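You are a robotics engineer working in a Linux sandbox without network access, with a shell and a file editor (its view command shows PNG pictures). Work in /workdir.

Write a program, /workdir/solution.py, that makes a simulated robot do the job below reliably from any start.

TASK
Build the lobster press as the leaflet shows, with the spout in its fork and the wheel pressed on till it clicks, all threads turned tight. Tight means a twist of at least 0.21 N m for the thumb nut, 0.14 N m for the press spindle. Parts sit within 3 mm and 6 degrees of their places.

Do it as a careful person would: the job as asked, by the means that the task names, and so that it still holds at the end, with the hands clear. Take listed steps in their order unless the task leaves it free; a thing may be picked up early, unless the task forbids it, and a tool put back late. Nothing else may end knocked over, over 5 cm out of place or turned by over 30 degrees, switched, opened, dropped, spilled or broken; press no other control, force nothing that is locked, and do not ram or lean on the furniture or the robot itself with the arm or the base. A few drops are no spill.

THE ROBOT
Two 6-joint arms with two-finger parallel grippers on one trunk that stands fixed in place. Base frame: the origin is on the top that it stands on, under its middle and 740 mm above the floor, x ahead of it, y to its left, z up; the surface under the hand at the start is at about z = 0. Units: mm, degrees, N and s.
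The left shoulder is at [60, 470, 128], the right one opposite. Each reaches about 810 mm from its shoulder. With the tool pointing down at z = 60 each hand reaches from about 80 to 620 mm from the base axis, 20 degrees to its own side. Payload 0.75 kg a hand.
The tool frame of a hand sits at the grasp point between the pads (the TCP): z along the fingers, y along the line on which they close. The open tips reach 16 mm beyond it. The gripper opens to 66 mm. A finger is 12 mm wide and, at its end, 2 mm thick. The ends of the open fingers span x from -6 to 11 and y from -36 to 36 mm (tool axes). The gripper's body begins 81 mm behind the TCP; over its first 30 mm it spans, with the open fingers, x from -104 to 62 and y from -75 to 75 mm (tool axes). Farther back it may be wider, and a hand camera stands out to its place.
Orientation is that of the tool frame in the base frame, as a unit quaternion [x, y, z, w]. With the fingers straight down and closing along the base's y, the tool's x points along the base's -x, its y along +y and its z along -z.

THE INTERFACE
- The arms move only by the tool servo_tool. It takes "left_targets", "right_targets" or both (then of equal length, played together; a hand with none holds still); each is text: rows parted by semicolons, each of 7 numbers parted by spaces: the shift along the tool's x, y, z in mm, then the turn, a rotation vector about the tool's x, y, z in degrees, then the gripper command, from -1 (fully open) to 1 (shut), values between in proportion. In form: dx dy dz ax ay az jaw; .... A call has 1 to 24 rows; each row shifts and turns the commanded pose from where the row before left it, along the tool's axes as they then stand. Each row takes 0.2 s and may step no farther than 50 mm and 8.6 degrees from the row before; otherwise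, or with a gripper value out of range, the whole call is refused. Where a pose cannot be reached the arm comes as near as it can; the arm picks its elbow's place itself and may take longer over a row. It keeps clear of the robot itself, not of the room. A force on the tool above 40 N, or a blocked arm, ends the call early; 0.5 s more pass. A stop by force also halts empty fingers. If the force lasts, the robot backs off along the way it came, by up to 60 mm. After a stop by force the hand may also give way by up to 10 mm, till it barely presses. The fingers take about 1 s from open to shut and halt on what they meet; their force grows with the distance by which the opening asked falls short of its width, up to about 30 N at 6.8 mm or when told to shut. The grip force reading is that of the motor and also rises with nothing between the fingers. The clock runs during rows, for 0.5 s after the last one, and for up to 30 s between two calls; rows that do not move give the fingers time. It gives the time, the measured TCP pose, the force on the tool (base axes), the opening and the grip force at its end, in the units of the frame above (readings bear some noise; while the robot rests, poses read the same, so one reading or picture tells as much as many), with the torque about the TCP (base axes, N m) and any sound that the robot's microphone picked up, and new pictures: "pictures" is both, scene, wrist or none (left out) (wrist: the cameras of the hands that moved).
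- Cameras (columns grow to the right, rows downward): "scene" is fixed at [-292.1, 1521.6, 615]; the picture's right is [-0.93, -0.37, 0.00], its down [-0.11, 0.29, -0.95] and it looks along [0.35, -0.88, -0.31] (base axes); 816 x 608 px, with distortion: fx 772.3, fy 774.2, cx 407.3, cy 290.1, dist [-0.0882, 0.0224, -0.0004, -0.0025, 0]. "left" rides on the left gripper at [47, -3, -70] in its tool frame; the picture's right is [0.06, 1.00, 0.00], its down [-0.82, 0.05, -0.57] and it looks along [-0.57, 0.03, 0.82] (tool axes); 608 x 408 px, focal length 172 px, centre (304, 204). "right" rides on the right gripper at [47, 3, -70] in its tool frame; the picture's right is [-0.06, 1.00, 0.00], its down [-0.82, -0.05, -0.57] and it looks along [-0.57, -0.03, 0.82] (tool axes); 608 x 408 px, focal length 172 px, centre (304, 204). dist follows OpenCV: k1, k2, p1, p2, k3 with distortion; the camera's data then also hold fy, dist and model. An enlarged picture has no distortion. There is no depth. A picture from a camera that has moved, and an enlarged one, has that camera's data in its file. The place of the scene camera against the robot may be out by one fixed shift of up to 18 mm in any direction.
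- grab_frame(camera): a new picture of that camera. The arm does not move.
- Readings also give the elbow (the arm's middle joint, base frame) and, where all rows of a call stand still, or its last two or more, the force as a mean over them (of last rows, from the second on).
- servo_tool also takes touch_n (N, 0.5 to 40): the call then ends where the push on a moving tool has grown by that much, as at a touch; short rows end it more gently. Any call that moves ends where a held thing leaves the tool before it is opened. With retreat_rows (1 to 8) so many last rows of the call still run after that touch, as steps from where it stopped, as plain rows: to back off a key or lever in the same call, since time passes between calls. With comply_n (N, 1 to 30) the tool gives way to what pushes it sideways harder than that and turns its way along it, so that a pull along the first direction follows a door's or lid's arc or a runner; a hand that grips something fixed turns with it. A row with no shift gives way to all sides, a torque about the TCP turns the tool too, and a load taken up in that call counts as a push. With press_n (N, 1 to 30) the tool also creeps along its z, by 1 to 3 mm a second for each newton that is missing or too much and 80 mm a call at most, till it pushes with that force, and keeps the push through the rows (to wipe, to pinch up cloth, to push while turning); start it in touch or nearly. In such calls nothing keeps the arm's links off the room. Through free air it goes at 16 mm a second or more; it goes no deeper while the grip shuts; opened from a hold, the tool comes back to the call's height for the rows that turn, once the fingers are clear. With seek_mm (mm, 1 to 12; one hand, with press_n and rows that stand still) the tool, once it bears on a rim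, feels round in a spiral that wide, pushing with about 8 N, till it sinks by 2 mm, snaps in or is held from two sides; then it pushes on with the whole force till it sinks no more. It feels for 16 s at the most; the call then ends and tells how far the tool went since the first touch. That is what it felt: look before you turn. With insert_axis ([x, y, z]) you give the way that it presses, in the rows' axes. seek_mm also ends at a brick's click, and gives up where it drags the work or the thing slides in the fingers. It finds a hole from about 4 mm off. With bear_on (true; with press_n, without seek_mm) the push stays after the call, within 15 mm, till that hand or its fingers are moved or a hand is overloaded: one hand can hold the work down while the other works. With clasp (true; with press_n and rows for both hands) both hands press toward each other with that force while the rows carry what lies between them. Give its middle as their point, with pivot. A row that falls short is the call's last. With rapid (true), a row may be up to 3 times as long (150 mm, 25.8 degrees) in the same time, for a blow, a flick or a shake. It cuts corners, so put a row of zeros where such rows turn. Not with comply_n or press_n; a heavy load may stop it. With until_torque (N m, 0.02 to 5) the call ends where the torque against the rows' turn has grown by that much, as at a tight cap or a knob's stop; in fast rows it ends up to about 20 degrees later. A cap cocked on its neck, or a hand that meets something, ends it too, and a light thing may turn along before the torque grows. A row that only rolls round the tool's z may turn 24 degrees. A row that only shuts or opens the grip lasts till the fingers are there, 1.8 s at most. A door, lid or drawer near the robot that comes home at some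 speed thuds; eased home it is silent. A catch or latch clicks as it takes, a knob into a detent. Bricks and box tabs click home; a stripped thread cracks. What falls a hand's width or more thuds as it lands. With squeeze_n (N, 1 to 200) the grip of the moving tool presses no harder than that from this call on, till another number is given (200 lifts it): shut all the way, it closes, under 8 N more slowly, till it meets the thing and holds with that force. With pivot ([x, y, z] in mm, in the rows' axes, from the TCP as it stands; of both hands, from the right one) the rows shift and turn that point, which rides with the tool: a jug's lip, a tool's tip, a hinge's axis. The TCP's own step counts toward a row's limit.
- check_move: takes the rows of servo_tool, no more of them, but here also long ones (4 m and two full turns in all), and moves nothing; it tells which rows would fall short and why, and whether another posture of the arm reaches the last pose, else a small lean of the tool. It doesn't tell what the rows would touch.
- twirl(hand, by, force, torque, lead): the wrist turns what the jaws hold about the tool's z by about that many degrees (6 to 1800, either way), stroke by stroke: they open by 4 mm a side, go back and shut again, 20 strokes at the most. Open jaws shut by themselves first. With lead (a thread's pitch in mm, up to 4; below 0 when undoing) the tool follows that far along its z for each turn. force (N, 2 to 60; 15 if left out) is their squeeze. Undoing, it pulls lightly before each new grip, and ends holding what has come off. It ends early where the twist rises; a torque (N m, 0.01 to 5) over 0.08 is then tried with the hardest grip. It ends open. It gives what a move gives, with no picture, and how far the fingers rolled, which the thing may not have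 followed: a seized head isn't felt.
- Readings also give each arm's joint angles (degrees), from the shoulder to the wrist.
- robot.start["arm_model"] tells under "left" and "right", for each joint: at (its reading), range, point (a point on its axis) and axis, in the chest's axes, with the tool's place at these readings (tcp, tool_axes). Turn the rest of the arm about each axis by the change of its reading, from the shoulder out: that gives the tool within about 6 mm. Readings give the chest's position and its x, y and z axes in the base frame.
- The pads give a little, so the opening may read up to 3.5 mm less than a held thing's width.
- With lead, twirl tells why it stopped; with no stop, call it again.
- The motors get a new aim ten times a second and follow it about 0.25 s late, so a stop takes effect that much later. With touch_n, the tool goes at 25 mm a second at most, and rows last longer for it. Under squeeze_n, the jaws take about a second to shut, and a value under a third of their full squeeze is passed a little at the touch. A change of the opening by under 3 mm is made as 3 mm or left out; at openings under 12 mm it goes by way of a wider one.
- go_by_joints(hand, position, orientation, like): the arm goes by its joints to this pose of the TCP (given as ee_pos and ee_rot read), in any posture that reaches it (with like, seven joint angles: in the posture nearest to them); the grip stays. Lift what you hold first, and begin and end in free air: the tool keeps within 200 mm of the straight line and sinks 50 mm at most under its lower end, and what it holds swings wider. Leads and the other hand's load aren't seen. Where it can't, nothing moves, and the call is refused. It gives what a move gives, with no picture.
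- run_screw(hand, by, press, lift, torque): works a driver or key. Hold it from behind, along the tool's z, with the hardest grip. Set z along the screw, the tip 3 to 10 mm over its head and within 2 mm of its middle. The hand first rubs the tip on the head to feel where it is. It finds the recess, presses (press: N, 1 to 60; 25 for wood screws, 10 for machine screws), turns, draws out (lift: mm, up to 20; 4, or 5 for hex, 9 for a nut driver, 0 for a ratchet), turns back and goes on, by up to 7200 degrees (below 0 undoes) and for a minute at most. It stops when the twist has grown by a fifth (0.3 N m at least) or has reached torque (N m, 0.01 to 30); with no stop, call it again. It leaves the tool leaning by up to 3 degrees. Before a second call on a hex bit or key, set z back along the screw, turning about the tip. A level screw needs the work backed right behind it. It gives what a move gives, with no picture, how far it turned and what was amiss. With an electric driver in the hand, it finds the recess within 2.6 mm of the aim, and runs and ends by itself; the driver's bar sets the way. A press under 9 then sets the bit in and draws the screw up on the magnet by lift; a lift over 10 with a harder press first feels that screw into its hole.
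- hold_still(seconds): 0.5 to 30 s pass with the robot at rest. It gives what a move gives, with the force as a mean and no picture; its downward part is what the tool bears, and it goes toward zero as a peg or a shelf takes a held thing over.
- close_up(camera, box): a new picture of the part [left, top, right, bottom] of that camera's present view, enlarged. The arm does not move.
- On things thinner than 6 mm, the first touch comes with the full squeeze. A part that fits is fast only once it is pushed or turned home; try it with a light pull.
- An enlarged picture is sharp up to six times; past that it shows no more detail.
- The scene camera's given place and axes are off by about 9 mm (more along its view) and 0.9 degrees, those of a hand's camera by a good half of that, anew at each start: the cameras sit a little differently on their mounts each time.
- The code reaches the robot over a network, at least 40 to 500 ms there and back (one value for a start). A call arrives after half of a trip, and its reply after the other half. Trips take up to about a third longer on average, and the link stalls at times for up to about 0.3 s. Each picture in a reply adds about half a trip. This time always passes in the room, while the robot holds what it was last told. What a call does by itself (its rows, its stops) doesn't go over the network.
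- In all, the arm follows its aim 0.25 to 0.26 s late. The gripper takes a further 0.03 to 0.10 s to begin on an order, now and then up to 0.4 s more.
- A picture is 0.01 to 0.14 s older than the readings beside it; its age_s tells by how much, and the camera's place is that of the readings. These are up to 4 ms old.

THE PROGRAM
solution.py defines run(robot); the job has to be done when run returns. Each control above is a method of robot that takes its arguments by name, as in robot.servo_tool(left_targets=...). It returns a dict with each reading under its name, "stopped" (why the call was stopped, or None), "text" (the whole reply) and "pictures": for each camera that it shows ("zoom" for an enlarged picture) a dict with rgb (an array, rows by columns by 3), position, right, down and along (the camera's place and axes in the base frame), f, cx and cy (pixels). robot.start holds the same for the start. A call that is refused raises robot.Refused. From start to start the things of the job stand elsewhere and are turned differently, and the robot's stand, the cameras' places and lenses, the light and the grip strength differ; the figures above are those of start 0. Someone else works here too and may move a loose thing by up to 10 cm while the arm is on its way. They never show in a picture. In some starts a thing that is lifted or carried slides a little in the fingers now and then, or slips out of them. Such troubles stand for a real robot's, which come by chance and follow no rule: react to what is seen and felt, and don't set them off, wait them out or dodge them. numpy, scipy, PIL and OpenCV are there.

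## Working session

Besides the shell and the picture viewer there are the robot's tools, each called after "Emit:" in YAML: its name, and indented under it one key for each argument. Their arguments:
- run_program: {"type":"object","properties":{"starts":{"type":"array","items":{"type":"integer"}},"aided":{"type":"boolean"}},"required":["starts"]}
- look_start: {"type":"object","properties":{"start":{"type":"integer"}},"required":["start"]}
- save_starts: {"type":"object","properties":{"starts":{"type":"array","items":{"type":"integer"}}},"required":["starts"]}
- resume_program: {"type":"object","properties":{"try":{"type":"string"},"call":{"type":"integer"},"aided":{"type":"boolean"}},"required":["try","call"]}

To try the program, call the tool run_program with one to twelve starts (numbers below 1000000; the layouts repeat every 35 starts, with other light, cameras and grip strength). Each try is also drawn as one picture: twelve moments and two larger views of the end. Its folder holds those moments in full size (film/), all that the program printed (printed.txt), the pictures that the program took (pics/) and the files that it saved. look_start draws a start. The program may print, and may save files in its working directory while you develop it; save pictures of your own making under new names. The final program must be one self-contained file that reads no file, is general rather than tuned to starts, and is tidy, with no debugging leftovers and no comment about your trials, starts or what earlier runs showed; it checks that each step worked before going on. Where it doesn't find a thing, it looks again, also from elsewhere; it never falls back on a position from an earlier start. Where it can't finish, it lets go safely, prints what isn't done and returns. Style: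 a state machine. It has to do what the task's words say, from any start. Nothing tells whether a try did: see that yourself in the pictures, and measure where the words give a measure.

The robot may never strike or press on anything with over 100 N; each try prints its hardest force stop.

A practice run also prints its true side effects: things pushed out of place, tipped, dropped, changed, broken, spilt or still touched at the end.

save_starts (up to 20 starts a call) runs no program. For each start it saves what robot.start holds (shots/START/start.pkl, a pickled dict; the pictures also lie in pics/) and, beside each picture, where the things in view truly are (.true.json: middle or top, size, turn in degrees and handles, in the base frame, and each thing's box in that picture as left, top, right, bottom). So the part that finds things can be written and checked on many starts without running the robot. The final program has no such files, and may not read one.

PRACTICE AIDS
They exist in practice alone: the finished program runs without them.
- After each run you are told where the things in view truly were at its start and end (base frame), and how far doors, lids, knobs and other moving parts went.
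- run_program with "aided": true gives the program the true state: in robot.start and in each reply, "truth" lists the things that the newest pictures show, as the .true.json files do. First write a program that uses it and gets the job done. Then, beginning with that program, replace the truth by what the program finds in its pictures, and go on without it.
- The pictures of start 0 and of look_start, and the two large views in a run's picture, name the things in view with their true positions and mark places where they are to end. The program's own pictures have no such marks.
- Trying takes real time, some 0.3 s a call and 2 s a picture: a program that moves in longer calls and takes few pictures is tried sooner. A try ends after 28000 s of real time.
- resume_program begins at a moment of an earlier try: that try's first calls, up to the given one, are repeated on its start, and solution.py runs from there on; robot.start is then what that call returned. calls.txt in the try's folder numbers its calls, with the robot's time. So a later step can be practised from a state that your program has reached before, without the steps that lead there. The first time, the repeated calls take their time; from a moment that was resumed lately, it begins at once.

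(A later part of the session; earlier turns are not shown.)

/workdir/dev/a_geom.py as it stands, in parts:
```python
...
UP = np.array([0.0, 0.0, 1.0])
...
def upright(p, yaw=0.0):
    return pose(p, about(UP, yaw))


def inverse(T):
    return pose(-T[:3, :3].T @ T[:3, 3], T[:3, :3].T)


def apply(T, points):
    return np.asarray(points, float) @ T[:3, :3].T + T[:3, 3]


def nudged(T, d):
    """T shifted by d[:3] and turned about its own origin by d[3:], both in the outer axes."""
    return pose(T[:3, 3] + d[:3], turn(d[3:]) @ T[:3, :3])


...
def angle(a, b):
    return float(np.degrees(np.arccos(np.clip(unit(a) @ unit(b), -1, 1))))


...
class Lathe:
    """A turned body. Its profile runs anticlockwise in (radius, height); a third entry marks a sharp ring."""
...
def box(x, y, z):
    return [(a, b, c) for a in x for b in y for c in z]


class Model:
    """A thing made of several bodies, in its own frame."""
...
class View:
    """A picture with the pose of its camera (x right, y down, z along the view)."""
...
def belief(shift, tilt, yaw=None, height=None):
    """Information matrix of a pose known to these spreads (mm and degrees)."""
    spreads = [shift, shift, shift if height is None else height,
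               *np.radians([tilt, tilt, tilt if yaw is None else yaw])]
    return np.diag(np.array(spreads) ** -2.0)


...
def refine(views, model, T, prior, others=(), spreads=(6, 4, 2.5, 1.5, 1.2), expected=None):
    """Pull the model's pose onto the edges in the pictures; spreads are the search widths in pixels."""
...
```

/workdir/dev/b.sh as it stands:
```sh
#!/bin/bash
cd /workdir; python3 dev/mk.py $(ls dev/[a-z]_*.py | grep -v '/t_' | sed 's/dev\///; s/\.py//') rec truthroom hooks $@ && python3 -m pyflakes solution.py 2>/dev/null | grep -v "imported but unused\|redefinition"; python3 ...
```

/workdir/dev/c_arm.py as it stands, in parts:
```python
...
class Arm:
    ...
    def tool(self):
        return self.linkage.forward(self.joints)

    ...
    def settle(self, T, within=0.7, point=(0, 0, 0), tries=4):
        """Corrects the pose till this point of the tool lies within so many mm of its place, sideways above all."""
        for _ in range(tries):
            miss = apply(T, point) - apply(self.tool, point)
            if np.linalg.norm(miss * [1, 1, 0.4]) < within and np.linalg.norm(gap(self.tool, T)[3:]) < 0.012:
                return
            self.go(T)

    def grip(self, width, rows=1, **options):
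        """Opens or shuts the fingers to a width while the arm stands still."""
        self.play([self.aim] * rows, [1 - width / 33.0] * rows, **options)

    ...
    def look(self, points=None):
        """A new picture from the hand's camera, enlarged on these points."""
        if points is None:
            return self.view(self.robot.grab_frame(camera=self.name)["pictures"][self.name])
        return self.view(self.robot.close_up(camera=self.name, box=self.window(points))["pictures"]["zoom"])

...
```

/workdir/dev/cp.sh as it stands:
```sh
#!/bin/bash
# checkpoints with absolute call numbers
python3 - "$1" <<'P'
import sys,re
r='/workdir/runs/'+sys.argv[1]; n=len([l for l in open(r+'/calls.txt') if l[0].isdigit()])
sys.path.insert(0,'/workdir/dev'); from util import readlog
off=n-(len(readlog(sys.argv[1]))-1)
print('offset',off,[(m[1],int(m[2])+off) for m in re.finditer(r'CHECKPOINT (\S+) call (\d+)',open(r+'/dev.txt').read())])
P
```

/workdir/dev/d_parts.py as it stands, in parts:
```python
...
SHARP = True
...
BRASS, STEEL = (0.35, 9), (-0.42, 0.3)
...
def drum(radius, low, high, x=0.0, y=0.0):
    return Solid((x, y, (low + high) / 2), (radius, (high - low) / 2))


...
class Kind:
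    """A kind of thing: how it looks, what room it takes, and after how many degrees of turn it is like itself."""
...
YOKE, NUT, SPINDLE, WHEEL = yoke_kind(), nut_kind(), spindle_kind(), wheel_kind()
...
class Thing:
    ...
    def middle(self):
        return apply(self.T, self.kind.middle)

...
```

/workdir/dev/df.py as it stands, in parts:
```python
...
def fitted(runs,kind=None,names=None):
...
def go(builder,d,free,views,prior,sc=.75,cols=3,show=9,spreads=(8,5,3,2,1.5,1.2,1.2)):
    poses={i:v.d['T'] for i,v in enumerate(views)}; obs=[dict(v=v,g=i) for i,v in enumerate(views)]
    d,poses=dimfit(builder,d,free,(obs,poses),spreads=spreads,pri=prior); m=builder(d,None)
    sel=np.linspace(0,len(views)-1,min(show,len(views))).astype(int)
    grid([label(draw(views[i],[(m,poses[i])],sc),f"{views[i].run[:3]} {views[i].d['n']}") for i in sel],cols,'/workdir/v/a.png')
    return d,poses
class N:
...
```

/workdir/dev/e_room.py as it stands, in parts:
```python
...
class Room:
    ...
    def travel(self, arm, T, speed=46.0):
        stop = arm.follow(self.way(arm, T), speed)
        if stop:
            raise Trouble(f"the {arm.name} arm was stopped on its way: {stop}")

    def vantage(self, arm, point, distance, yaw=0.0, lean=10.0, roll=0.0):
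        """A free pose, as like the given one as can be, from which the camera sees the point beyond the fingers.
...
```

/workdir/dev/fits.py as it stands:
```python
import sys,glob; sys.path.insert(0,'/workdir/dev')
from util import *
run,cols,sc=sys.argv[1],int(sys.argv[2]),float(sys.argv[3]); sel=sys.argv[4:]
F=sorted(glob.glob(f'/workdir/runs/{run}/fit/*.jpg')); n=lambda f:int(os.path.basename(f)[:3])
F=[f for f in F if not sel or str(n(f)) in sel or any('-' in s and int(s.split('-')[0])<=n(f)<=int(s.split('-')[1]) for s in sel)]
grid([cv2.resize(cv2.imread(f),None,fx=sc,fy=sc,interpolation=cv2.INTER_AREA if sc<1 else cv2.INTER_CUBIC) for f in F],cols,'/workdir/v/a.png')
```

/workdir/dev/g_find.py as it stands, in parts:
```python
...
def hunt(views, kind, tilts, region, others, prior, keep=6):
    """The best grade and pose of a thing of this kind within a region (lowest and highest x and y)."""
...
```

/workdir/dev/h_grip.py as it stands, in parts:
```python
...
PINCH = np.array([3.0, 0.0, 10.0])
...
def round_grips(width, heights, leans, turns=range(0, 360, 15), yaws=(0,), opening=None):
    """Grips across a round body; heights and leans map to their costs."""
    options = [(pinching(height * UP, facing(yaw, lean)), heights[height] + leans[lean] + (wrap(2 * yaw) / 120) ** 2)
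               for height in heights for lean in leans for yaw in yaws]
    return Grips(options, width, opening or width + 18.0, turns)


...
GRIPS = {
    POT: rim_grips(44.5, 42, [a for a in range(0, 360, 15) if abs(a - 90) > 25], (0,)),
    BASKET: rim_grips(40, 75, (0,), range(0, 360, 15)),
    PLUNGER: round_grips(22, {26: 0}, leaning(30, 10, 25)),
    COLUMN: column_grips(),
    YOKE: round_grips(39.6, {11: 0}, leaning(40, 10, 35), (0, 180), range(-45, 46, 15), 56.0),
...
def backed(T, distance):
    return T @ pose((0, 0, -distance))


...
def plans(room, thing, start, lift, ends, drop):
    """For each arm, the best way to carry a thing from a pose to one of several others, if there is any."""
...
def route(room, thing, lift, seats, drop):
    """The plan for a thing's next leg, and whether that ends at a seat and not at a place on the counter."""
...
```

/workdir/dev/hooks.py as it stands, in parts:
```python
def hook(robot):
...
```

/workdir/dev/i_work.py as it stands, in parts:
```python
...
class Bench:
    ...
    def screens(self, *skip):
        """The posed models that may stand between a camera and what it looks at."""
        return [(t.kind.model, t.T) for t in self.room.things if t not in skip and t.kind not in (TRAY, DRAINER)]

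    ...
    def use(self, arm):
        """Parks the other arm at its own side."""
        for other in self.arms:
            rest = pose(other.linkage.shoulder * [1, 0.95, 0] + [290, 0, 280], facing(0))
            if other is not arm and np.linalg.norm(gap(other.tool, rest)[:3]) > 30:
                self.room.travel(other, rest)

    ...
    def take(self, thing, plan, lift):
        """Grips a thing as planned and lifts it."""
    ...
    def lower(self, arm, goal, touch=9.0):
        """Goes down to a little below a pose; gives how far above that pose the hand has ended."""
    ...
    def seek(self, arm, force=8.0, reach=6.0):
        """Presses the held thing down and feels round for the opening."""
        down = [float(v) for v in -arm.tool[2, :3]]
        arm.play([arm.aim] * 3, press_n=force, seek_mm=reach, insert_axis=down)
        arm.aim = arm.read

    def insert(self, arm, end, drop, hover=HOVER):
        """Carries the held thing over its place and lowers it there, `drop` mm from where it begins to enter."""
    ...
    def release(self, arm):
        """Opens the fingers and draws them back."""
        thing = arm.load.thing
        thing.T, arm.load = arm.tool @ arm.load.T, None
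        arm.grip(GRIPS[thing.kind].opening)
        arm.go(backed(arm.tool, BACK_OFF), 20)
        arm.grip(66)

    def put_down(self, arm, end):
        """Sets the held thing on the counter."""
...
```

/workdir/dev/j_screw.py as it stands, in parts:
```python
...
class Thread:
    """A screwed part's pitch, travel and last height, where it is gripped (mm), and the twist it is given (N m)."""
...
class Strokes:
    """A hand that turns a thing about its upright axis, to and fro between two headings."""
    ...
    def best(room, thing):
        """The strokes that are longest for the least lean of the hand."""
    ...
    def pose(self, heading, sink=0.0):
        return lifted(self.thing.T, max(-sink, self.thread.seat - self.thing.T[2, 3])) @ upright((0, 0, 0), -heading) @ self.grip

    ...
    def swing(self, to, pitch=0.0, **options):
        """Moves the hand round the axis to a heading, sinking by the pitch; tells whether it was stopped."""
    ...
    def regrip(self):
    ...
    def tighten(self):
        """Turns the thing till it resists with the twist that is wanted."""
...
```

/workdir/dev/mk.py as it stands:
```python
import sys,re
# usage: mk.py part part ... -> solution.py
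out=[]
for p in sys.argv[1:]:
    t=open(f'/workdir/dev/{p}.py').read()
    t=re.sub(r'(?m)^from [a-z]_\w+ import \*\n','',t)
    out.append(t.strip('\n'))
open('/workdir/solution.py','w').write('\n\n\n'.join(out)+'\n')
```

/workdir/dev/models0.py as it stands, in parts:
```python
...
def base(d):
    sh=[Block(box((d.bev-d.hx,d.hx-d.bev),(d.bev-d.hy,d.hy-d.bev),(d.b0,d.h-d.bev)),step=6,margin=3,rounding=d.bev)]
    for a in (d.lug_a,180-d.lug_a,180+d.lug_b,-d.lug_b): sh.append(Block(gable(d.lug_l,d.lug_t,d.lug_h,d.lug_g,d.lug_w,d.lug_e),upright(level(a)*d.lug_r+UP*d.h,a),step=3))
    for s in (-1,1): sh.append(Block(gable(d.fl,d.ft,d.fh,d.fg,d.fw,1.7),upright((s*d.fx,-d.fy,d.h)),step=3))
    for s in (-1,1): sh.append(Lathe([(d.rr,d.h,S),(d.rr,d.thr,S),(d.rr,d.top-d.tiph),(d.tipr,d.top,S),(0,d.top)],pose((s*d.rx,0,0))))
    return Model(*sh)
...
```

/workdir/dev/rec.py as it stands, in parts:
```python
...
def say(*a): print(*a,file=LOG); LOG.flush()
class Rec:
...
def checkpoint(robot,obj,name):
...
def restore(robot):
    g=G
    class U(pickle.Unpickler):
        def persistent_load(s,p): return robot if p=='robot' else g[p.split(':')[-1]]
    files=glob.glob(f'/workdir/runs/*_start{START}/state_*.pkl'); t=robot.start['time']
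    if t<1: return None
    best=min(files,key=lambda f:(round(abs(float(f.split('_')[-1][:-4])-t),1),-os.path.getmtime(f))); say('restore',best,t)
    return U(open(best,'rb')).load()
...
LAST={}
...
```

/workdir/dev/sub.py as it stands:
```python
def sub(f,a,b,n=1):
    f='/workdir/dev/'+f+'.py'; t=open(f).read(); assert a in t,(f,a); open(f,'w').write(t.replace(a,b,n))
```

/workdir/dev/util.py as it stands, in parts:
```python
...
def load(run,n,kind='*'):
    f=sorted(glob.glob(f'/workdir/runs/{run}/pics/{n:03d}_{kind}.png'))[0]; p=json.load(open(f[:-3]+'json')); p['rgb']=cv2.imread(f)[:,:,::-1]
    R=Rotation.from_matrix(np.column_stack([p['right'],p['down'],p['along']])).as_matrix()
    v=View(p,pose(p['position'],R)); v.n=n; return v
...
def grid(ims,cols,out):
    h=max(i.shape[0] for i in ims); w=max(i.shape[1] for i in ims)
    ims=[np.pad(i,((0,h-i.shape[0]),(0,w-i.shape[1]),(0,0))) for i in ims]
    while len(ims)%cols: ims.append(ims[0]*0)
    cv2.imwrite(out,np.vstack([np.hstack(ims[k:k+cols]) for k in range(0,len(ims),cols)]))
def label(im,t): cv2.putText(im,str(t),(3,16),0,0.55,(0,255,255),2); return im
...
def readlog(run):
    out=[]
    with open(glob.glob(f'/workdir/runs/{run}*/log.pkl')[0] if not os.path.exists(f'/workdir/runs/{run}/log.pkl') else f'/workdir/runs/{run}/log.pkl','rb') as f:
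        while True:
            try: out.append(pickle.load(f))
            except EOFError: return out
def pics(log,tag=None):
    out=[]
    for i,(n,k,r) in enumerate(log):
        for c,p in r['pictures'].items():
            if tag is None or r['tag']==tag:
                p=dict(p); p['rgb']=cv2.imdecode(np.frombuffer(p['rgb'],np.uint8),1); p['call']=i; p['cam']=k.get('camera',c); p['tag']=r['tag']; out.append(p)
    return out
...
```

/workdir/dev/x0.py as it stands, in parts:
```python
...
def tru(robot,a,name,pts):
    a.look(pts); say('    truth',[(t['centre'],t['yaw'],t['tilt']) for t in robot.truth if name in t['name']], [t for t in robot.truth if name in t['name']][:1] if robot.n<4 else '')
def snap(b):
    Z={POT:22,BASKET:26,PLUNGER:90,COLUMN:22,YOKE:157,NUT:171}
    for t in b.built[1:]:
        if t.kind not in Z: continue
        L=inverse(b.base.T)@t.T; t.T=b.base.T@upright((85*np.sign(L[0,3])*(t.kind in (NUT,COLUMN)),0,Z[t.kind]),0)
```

View /workdir/v/a.png

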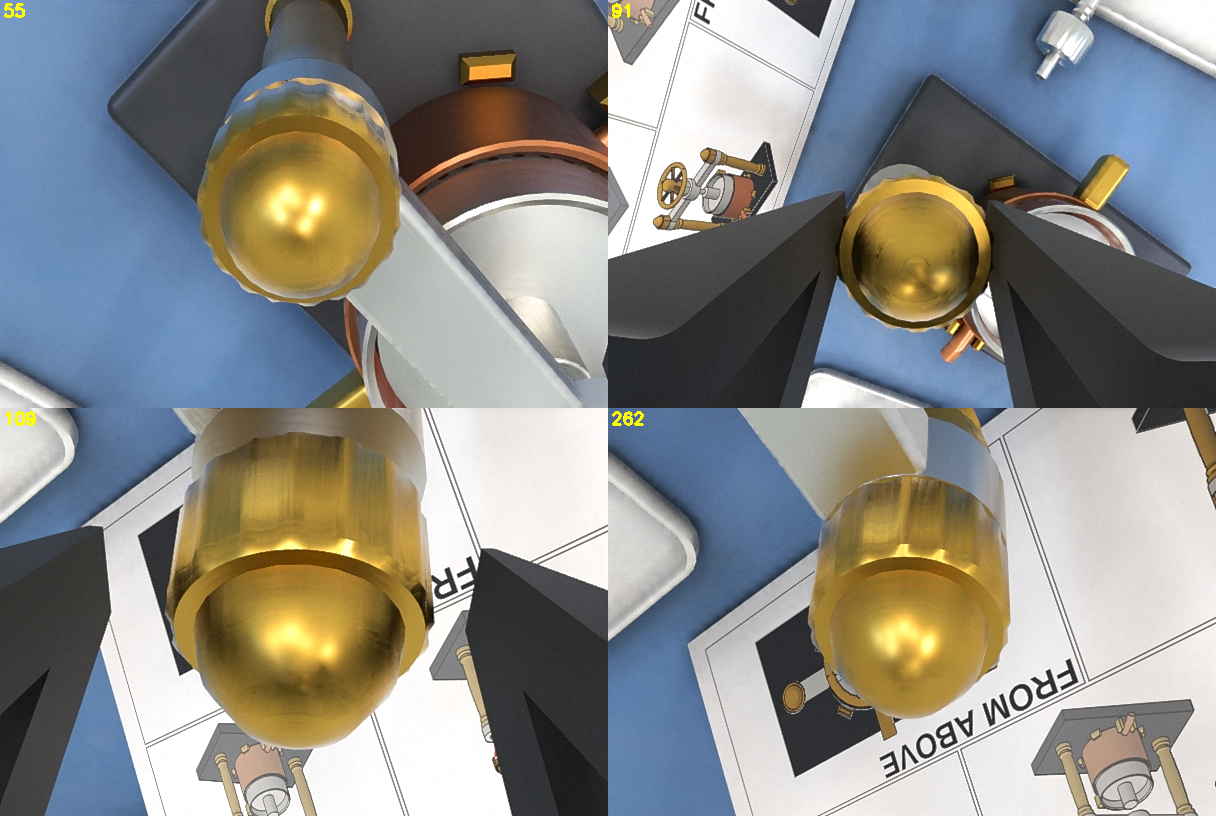

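```bash
cd /workdir
cat > dev/e12.py <<'P'
exec(open('/workdir/dev/e11.py').read().split('def run')[0])
def locate(robot,b,t,tilts):
    a=min(b.arms,key=lambda a:np.linalg.norm(t.middle-a.linkage.shoulder)); b.use(a); V=[]
    for yaw,lean in ((-40,15),(40,15)):
        b.room.travel(a,b.room.vantage(a,t.middle,230,yaw,lean)); V.append(a.look(t.middle+np.array(box((-70,70),(-70,70),(0,)))))
    g,T=hunt(V,t.kind,tilts,(t.middle[:2]-40,t.middle[:2]+40),b.screens(t),belief(8,4,8,4)); t.T=T; say('locate',g,LAST['tr'](t))
def run(robot):
    robot=Rec(robot); hook(robot); st=restore(robot); b=st[0]; snap(b)
    t=[t for t in b.room.things if t.kind is SPINDLE][0]
    if len(st)==2 and st[1]==8:
        locate(robot,b,t,[90,98]); seat=b.base.T@pose((0,0,142))
        for leg in range(2):
            c,pl,home=route(b.room,t,30,[seat],37)
            if leg: pl=plans(b.room,t,t.T,25,[seat],37)[0]; home=True
            a=pl.arm; z=(pl.end@pl.grip)[:3,:3]; say(f"spindle {pl.arm.name} {c:.1f} lean {angle(z[:,2],-UP)*-np.sign(z[2,0]-1e-6):.0f} take lean {angle((t.T@pl.grip)[:3,2],-UP):.0f}",home)
            b.take(t,pl,30)
            if home: break
            b.put_down(a,pl.end); b.release(a)
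        checkpoint(robot,(b,a,pl.end),'held')
        left=b.insert(a,pl.end,37,20)
        if left>20: b.seek(a); say('sought',(a.tool@a.load.T)[:3,3]-pl.end[:3,3]); b.lower(a,pl.end@inverse(a.load.T))
        tru(robot,a,'spindle',(a.tool@a.load.T)[:3,3]+SPINDLE.skin)
        checkpoint(robot,(b,a,pl.end),'in')
P
dev/b.sh x0 e12; dev/cp.sh 029_start19
```

```text
offset 263 [('nut2', 318), ('on2', 364), ('spindle', 525)]
```

Emit:
resume_program:
  try: "029_start19"
  call: 525
  aided: true

```text
start 19: the program ran to its end; ended at 941 s after 25 calls; force stops 0; side effects: lp spindle is still touched; picture: runs/030_start19/film.png
truly, at the start (base frame, mm): press base middle [370.0, 83.0, 92.0], turned 169.0 degrees; juice pot middle [295.0, 391.0, 35.0], turned -90.0 degrees; shell basket middle [263.0, 274.0, 46.0], turned -90.0 degrees; plunger middle [421.0, 396.0, 25.0], turned -90.0 degrees; column middle [453.0, -125.0, 72.0], turned -90.0 degrees; column middle [453.0, -200.0, 72.0], turned -90.0 degrees; yoke middle [368.0, -200.0, 25.0], turned -90.0 degrees; thumb nut middle [282.0, -190.0, 18.0], turned 0.0 degrees; thumb nut middle [299.0, -339.0, 14.0], turned 74.0 degrees; press spindle middle [396.0, -65.0, 17.0], turned 74.0 degrees; hand wheel middle [401.0, 278.0, 19.0], turned -90.0 degrees; peg drainer middle [363.0, -200.0, 17.0], turned -90.0 degrees; pot tray middle [333.0, 336.0, 8.0], turned -90.0 degrees; lobster press leaflet middle [621.0, 85.0, 133.0], turned -91.0 degrees
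truly, at the end (base frame, mm): press base middle [370.0, 83.0, 92.0], turned 169.0 degrees; juice pot middle [371.0, 84.0, 53.0], turned 170.0 degrees; shell basket middle [370.0, 80.0, 68.0], turned 64.0 degrees; plunger middle [370.0, 81.0, 111.0], turned 169.0 degrees; column middle [287.0, 99.0, 90.0], turned 34.0 degrees; column middle [454.0, 66.0, 90.0], turned 19.0 degrees; yoke middle [371.0, 83.0, 168.0], turned 169.0 degrees; thumb nut middle [287.0, 98.0, 185.0], turned -170.0 degrees; thumb nut middle [454.0, 67.0, 185.0], turned 82.0 degrees; press spindle middle [371.0, 83.0, 185.0], turned -70.0 degrees; hand wheel middle [401.0, 278.0, 19.0], turned -90.0 degrees; lobster press leaflet middle [621.0, 85.0, 133.0], turned -91.0 degrees; pot tray middle [333.0, 336.0, 8.0], turned -90.0 degrees; napkin middle [310.0, 641.0, 16.0], its own corners [[349.0, 653.0, 1.0], [399.0, 598.0, 15.0], [298.0, 469.0, 1.0], [214.0, 746.0, 1.0]], 37% lying open; peg drainer middle [363.0, -200.0, 17.0], turned -90.0 degrees
```

```bash
cd /workdir; cat runs/030_*/dev.txt | cut -c1-190;  python3 dev/fits.py 030_start19 3 0.7
```

```text
restore /workdir/runs/029_start19/state_903.50.pkl 903.6
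locate 0.48666420578956604 true-est [-3.17  4.37  0.41] tilt 95 (est 95.0)
spindle right 1.3 lean -90 take lean 5 True
  #8 recheck spindle True share 0.61/161 grade 0.44 true-est [-3.48  4.48  0.21] tilt 95 (est 96.2)
  #10 settle [0.6 0.2 1.0 0.3 -0.1 0.0] F [-1.2 -0.2  1.1]
  #12 settle [0.0 0.0 -0.7 -0.2 -0.0 0.1] F [ 2.7  4.8 -0.2]
  #15 inspect w 28.9 F [ 0.6  0.8 -4.1] share 0.64/131 moved [2.5 -0.9 5.1 3.0 8.1 0.4] pinch [ 1.98 -0.24 -2.93] true-est [-3.47  2.3   0.6 ] tilt 96 (est 89.0)
== CHECKPOINT held call 15 t 928.3
  #17 inspect w 28.9 F [ 6.7  4.  -1.4] share 0.69/134 moved [-3.1 0.6 -6.0 -0.0 -6.8 -0.4] pinch [-2.96  0.16  0.49] true-est [-4.38  2.2   0.44] tilt 8 (est 7.7)
  #19 settle [-0.6 -0.1 1.2 0.5 -0.1 0.0] F [ 0.1  0.4 -0.3]
  #20 sight share 0.64/328 [0.8 1.1 1.0 0.2 -0.1 -0.5]
  #22 settle [0.3 -0.3 -0.5 -0.0 -0.0 -0.2] F [-2.7 -1.6 -0.8]
   # 24 STOP stopped in row 1 (right hand): the force on the tool changed by as much as was asked; the commanded pose now lies on the row's line, as far along as t
  #24 lower left 1.6 [-0.2 -0.0 1.6 0.7 0.1 0.0] F [-0.1 -0.5  0.3] w 28.7
    truth [([371.0, 83.0, 185.0], -70.0, 0)] 
== CHECKPOINT in call 25 t 940.9
```

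View /workdir/v/a.png

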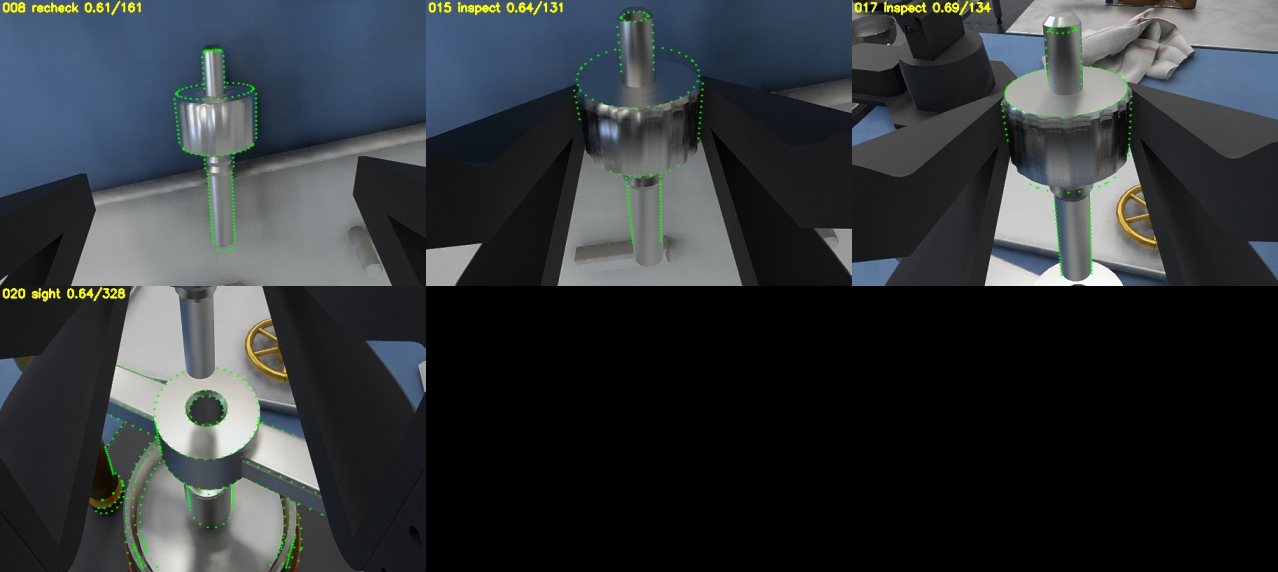

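```bash
cd /workdir; cat dev/df.py dev/dimfit.py; python3 - <<'P'
import sys; sys.path.insert(0,'/workdir/dev')
from util import *
log=readlog('030_start19')
P=[p for p in pics(log) if p['call'] in (8,15,17,25)]
grid([label(cv2.resize(p['rgb'][:,150:460,::-1],None,fx=1.6,fy=1.6,interpolation=cv2.INTER_CUBIC),p['call']) for p in P],4,'v/a.png')
P
```

```text
import sys; sys.path.insert(0,'/workdir/dev')
from dimfit import *
from d_parts import *
def fitted(runs,kind=None,names=None):
    out=[]
    for run in runs:
        log=readlog(run); f=open(f'/workdir/runs/{run}/fits.pkl','rb')
        while True:
            try: d=pickle.load(f)
            except EOFError: break
            if (kind is None or d['kind']==kind) and (names is None or d['name'] in names):
                p=pics([log[d['n']]])[0]; v=View(p,d['camera']); v.screens=[(finger_screen(d['width']),d['tool'])]; v.d=d; v.run=run; out.append(v)
    return out
def go(builder,d,free,views,prior,sc=.75,cols=3,show=9,spreads=(8,5,3,2,1.5,1.2,1.2)):
    poses={i:v.d['T'] for i,v in enumerate(views)}; obs=[dict(v=v,g=i) for i,v in enumerate(views)]
    d,poses=dimfit(builder,d,free,(obs,poses),spreads=spreads,pri=prior); m=builder(d,None)
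    sel=np.linspace(0,len(views)-1,min(show,len(views))).astype(int)
    grid([label(draw(views[i],[(m,poses[i])],sc),f"{views[i].run[:3]} {views[i].d['n']}") for i in sel],cols,'/workdir/v/a.png')
    return d,poses
class N:
    def __init__(s,d): s.__dict__.update(d)
from util import *
def dimfit(builder,d,free,obs,spreads=(5,3,2,1.5,1.2,1.2),sig=2.0,pri=None,verbose=True):
    """obs: list of dict(v=view,g=group key,rel=fixed pose applied after group pose, prior); poses dict g->T"""
    views,poses=obs; d=dict(d); d0=dict(d); keys=list(poses); P0={k:poses[k].copy() for k in keys}
    n=len(free)
    for spread in spreads:
        cache={}
        def mods(o):
            k=o.get('arg')
            if k not in cache: cache[k]=[builder(d,k)]+[builder({**d,f:d[f]+1e-3},k) for f in free]
            return cache[k]
        Js=[];ms=[];ws=[];sh=[]
        for o in views:
            v=o['v']; T=poses[o['g']]; M=mods(o)
            idx,pts,px,nr=v.outline(M[0],T,o.get('others',()))
            if len(idx)<4: sh.append((0,0)); continue
            miss,w=nearest_edges(v.contrast(px,nr,int(2.5*spread)+2),spread)
            c=v.local(pts); sl=(np.c_[nr,-(nr*c[:,:2]).sum(1)/c[:,2]]*(v.f/c[:,2:]))@v.camera[:3,:3].T
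            J=np.zeros((len(idx),n+6*len(keys))); k=keys.index(o['g'])
            J[:,n+6*k:n+6*k+6]=np.c_[sl,np.cross(pts-T[:3,3],sl)]
            eye=apply(inverse(T),v.eye); p0=M[0].all_edges(eye)[0]
            for i in range(n):
                p1=M[i+1].all_edges(eye)[0]
                if p1.shape==p0.shape:
                    dp=(p1-p0)[idx]/1e-3
                    if np.abs(dp).max()<200: J[:,i]=((dp@T[:3,:3].T)*sl).sum(1)
            Js.append(J);ms.append(miss);ws.append(w); sh.append((np.mean((abs(miss)<1.3)&(w>.15)),len(idx)))
        J=np.vstack(Js);m=np.concatenate(ms);wt=np.concatenate(ws)
        H0=np.zeros((J.shape[1],)*2); pull=np.zeros(J.shape[1])
        for i,f in enumerate(free): H0[i,i]=sig**-2; pull[i]=d0[f]-d[f]
        for k,g in enumerate(keys):
            s=slice(n+6*k,n+6*k+6); H0[s,s]=(pri[g] if isinstance(pri,dict) else pri); pull[s]=gap(poses[g],P0[g])
        x=np.zeros(J.shape[1])
        for _ in range(6):
            w=wt/(1+((m-J@x)/(.6*spread))**2)**2/(1+.25*spread**2); H=J.T@(J*w[:,None])+H0; x=np.linalg.solve(H,J.T@(w*m)+H0@pull)
        for i,f in enumerate(free): d[f]+=x[i]
        for k,g in enumerate(keys): poses[g]=nudged(poses[g],x[n+6*k:n+6*k+6])
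    sd=np.sqrt(np.diag(np.linalg.inv(H)))
    if verbose:
        print(' '.join(f'{f}={d[f]:.2f}({sd[i]:.2f})' for i,f in enumerate(free))); print('share',' '.join(f'{a:.2f}/{b}' for a,b in sh[:30]))
    return d,poses
```

View /workdir/v/a.png

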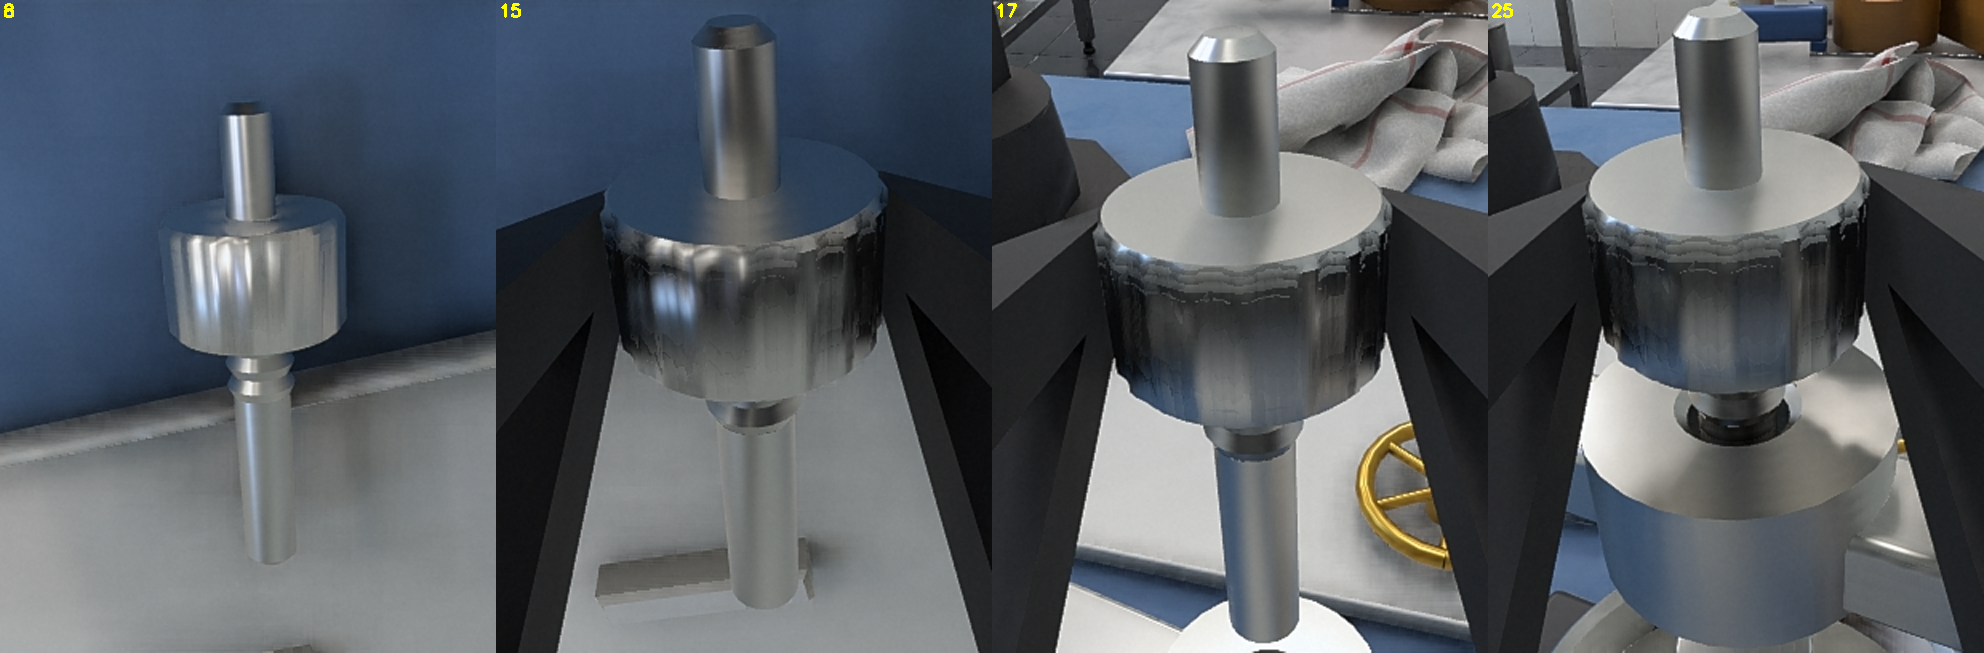

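```bash
cd /workdir; python3 - <<'P'
import sys; sys.path.insert(0,'/workdir/dev')
from df import *
def B(d,k):
    n=N(d)
    return Model(Lathe([(0,0),(n.rs-1.2,0),(n.rs,1.2,SHARP),(n.rs,n.z0),(n.rt,n.z0+1.5),(n.rt-1,n.zb-1),(n.rt-1,n.zb),(n.rc,n.zb,SHARP),(n.rc,n.zt-1),(n.rf,n.zt,SHARP),(n.rp,n.zt,SHARP),(n.rp,n.zp,SHARP),(n.rq,80,SHARP),(0,80)],step=2.5))
V=fitted(['030_start19'],'spindle')
v=V[2]; log=readlog('030_start19'); p=pics([log[25]])[0]
u=View(p,v.camera); u.screens=v.screens; u.d=dict(v.d,n=25); u.run=v.run; V.append(u)
V[1].d['T']=V[1].d['tool']@inverse(v.d['tool'])@v.d['T']
d=dict(rs=5,z0=36,rt=6,zb=48,rc=14.7,zt=64,rf=13.7,rp=3.9,zp=78.5,rq=2.5)
d,P=go(B,d,['rs','z0','rt','zb','zt','rf','rp','zp','rq'],V,belief(3,3),sc=1,cols=2,spreads=(16,12,8,5,3,2,1.5,1.2,1.2))
for i,v in enumerate(V): print(apply(P[i],(0,0,40)),angle(P[i][:3,2],UP),apply(inverse(v.d['tool'])@P[i],(0,0,56)))
P
```

```text
rs=5.03(0.04) z0=36.47(0.38) rt=5.89(0.23) zb=50.00(0.12) zt=65.85(0.07) rf=14.22(0.08) rp=3.89(0.03) zp=81.18(0.07) rq=0.02(0.10)
share 0.53/177 0.63/174 0.80/174 0.60/174
[399.54 -71.14  12.68] 96.21739487033105 [ 0.   -0.66 84.63]
[398.58 -70.43  39.64] 92.72881618752503 [ 2.54 -0.04  5.46]
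[375.51  79.41 251.81] 4.622149949288485 [ 2.37 -0.05  5.66]
[375.63  78.88 251.91] 5.361076767384984 [ 2.39 -0.08  5.31]
```

View /workdir/v/a.png

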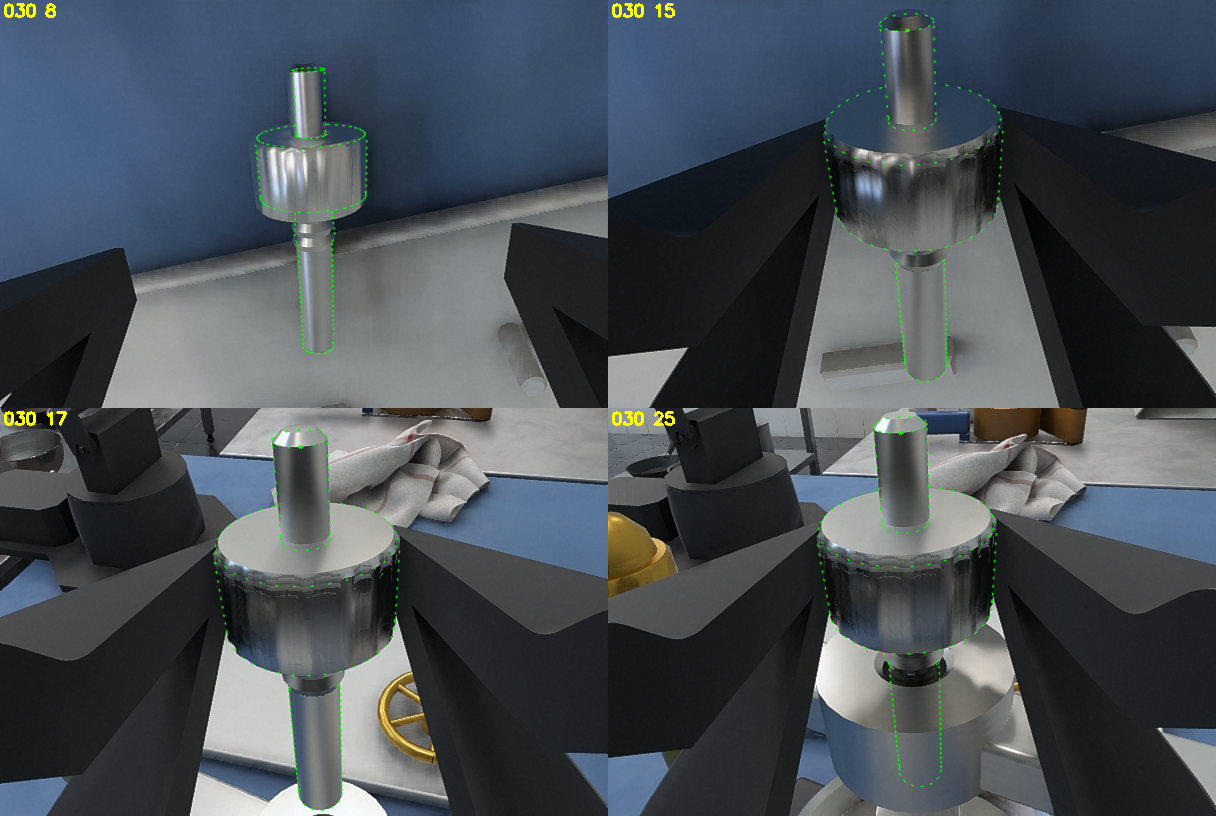

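```bash
cd /workdir; python3 - <<'P'
import sys; sys.path.insert(0,'/workdir/dev')
from df import *
def B(d,k):
    n=N(d)
    return Model(Lathe([(0,0),(n.rs-1.2,0),(n.rs,1.2,SHARP),(n.rs,n.z0),(n.rt,n.z0+1.5),(n.rt-1,n.zb-1),(n.rt-1,n.zb),(n.rc,n.zb,SHARP),(n.rc,n.zt-1),(n.rf,n.zt,SHARP),(n.rp,n.zt,SHARP),(n.rp,n.zp,SHARP),(n.rq,80,SHARP),(0,80)],step=2.5))
V=fitted(['030_start19'],'spindle')
v=V[2]; log=readlog('030_start19'); p=pics([log[25]])[0]
u=View(p,v.camera); u.screens=v.screens; u.d=dict(v.d,n=25); u.run=v.run; V.append(u)
V[1].d['T']=V[1].d['tool']@inverse(v.d['tool'])@v.d['T']
k=80/82.7
d=dict(rs=5*k,z0=36*k,rt=6,zb=50*k,rc=14.7*k,zt=65.85*k,rf=14.2*k,rp=3.89*k,zp=78.5,rq=2.4)
for v in V[1:]: v.d['T']=v.d['T']@pose((0,0,1.3))
d,P=go(B,d,['rs','z0','rt','zb','zt','rf','rp','rc'],V,belief(3,3),sc=1,cols=2,spreads=(10,8,5,3,2,1.5,1.2,1.2))
for i,v in enumerate(V): print(apply(P[i],(0,0,40)),angle(P[i][:3,2],UP),apply(inverse(v.d['tool'])@P[i],(0,0,56)))
P
```

```text
rs=4.98(0.04) z0=36.06(0.39) rt=5.76(0.23) zb=49.64(0.17) zt=64.87(0.09) rf=14.54(0.12) rp=3.84(0.04) rc=14.56(0.08)
share 0.56/185 0.59/170 0.78/170 0.58/170
[399.77 -70.01  13.74] 96.97760308200984 [ 1.05 -0.63 83.69]
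[398.75 -69.47  40.35] 92.59561773457528 [ 3.42 -0.04  4.6 ]
[375.73  78.64 252.99] 4.429302863847791 [ 3.4  -0.03  4.63]
[375.8   78.34 253.03] 4.818988204855872 [ 3.4  -0.07  4.43]
```

View /workdir/v/a.png

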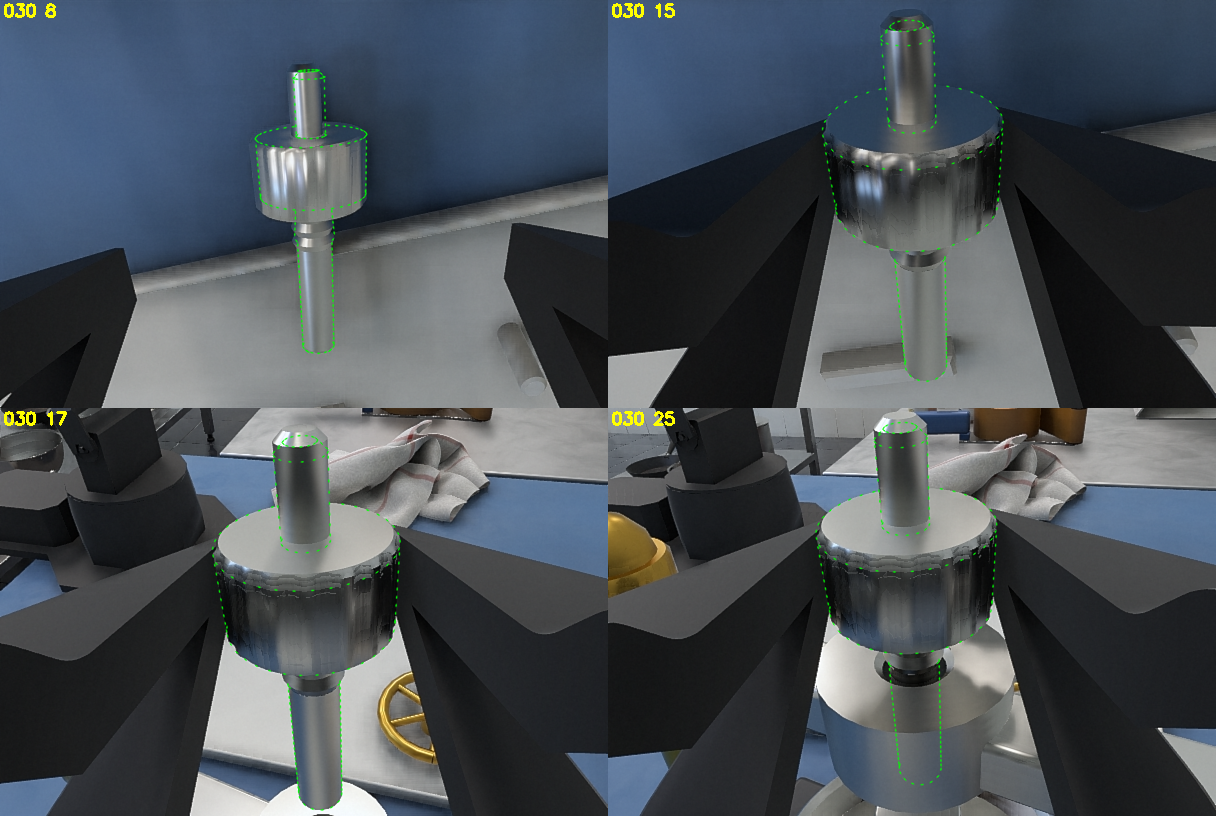

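```bash
cd /workdir; python3 - <<'P'
import sys; sys.path.insert(0,'/workdir/dev')
from df import *
def B(d,k):
    n=N(d)
    return Model(Lathe([(0,0),(n.rs-1.2,0),(n.rs,1.2,SHARP),(n.rs,n.z0),(n.rt,n.z0+1.5),(n.rt-1,n.zb-1),(n.rt-1,n.zb),(n.rc,n.zb,SHARP),(n.rc,n.zt-1),(n.rf,n.zt,SHARP),(n.rp,n.zt,SHARP),(n.rp,n.zp,SHARP),(n.rq,80,SHARP),(0,80)],step=2.5))
V=fitted(['030_start19'],'spindle')
v=V[2]
V[1].d['T']=V[1].d['tool']@inverse(v.d['tool'])@v.d['T']
res=[]
for zb in (44,45,46,47,48,49):
  for zt in (62,63,64,65):
    d=dict(rs=4.9,z0=35,rt=5.8,zb=zb,rc=14.6,zt=zt,rf=14,rp=3.85,zp=78.5,rq=2.4); m=B(d,0); F=[]
    for v in V:
        F.append(max((refine([v],m,nudged(v.d['T']@pose((0,0,dz)),np.r_[0,0,0,v.d['tool'][:3,1]*np.radians(t)]),belief(4,4),spreads=(8,5,3,2,1.5,1.2)) for dz in (0,2) for t in (-3,0,3)),key=lambda f:f.share))
    res.append((np.mean([f.share for f in F]),zb,zt,[round(f.share,2) for f in F],F,d))
res.sort(key=lambda r:-r[0])
for r in res[:6]: print(r[:4],[round(angle(f.T[:3,2],UP),1) for f in r[4]])
for v,f in zip(V,res[0][4]): v.d['T']=f.T
d,P=go(B,res[0][5],['rs','z0','rt','zb','zt','rf','rp','rc','zp'],V,belief(3,3),sc=1,cols=2,spreads=(3,2,1.5,1.2,1.2))
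for i,v in enumerate(V): print(apply(P[i],(0,0,40)),angle(P[i][:3,2],UP),apply(inverse(v.d['tool'])@P[i],(0,0,56)))
P
```

```text
(np.float64(0.7132275132275132), 48, 64, [0.71, 0.65, 0.78]) [91.7, 94.9, 5.9]
(np.float64(0.6927013360449893), 47, 64, [0.67, 0.68, 0.73]) [94.6, 95.4, 7.3]
(np.float64(0.6855883471152932), 49, 65, [0.68, 0.64, 0.74]) [90.6, 94.2, 5.1]
(np.float64(0.6821673047917391), 49, 64, [0.65, 0.64, 0.75]) [90.3, 94.3, 6.9]
(np.float64(0.6794124226241163), 46, 64, [0.68, 0.62, 0.74]) [95.3, 96.0, 7.7]
(np.float64(0.6731481481481482), 47, 63, [0.64, 0.62, 0.75]) [92.7, 95.2, 6.5]
rs=4.96(0.04) z0=34.37(0.37) rt=5.92(0.24) zb=47.30(0.18) zt=63.89(0.10) rf=14.10(0.15) rp=3.93(0.05) rc=14.83(0.08) zp=78.56(0.09)
share 0.69/180 0.70/169 0.82/169
[399.88 -67.1   18.66] 92.90715794144714 [ 3.49 -1.36 77.4 ]
[398.89 -68.49  39.49] 95.14790509999085 [ 4.56 -0.05  6.04]
[375.46  79.53 253.91] 6.986161300423528 [ 4.49 -0.05  6.11]
```

View /workdir/v/a.png

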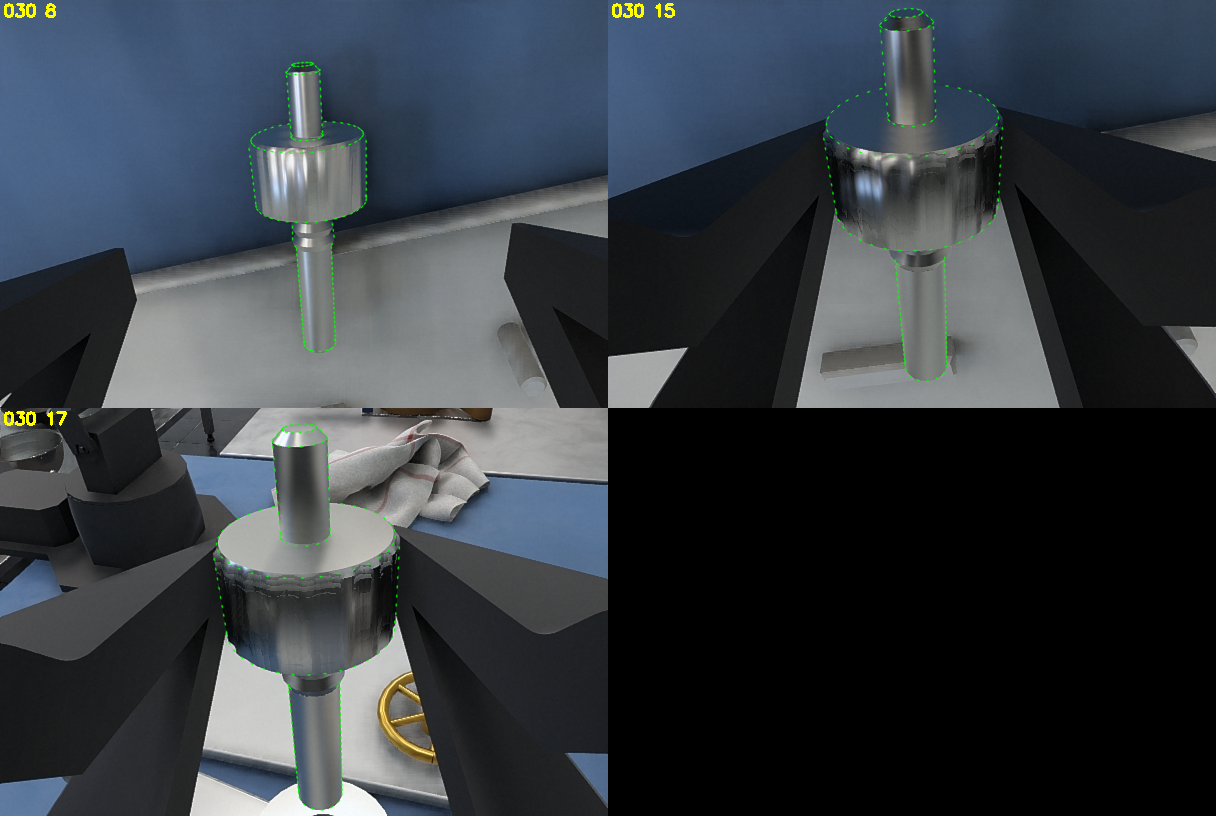

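```bash
cd /workdir; python3 - <<'P'
import sys; sys.path.insert(0,'/workdir/dev')
from sub import sub
sub('d_parts','''    body = Lathe([(0, 0), (4, 0, SHARP), (5, 1), (5, 36), (5.8, 37), (5.8, 47.5), (14, 47.5, SHARP), (15, 48.5),
                  (15, 66), (14, 67, SHARP), (3.7, 67), (3.7, 79), (2.7, 80, SHARP), (0, 80)], step=2.5)
    return Kind("spindle", [body], [drum(6, 0, 48), drum(15, 47.5, 67), drum(4, 67, 80)], STEEL, weight=1.5)''',
'''    shaft = [(0, 0), (3.8, 0), (5, 1.2, SHARP), (5, 34.4), (5.9, 36), (5, 46), (5, 47)]
    collar = [(14.8, 47, SHARP), (14.8, 63), (14.1, 64, SHARP)]
    peg = [(3.9, 64, SHARP), (3.9, 78.5, SHARP), (2.4, 80, SHARP), (0, 80)]
    solids = [drum(5, 0, 47), drum(15, 47, 64), drum(4, 64, 80)]
    return Kind("spindle", [Lathe(shaft + collar + peg, step=2.5)], solids, STEEL, weight=1.5)''')
sub('h_grip','round_grips(30, {57: 0}','round_grips(29.5, {55.5: 0}')
sub('j_screw','Thread(1.5, 8.0, 171.0, 12.0, 0.33), SPINDLE: Thread(4.0, 10.5, 131.5, 60.0, 0.24)','Thread(1.5, 9.0, 171.0, 13.0, 0.33), SPINDLE: Thread(4.0, 12.0, 132.0, 60.0, 0.24)')
sub('j_screw','''        self.arm.grip(0)
''','''        self.arm.settle(self.pose(self.first), 1.0, PINCH, 3)
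        self.arm.grip(0)
''')
P
cat > dev/e13.py <<'P'
def run(robot):
    robot=Rec(robot); hook(robot); b,a,end=restore(robot); t=a.load.thing
    b.release(a); t.T=upright((*t.T[:2,3],144)); tru(robot,a,'spindle',t.skin)
    s=Strokes.best(b.room,t); a=s.arm; say('strokes',a.name,s.first,s.last,'lean',angle(s.grip[:3,2],-UP))
    b.use(a); b.room.travel(a,backed(s.pose(s.at),45)); a.grip(GRIPS[t.kind].opening); a.settle(backed(s.pose(s.at),45),2); a.go(s.pose(s.at),touch_n=14)
    tru(robot,a,t.kind.name,t.skin)
    f=Strokes.regrip
    def g(s): f(s); tru(robot,a,'spindle',t.skin)
    Strokes.regrip=g
    s.tighten(); tru(robot,a,'spindle',t.skin); checkpoint(robot,(b,s),'tight')
    for k in range(14):
        if s.at>s.last-6: s.regrip()
        s.swing(s.at+3,4); say(f'   more {s.turned:.0f} {s.twist:.2f} w {a.width}',[l for l in a.reply['text'].split('\n') if 'heard' in l])
    tru(robot,a,'spindle',t.skin)
P
dev/b.sh x0 e13
```

```text
(no output)
```

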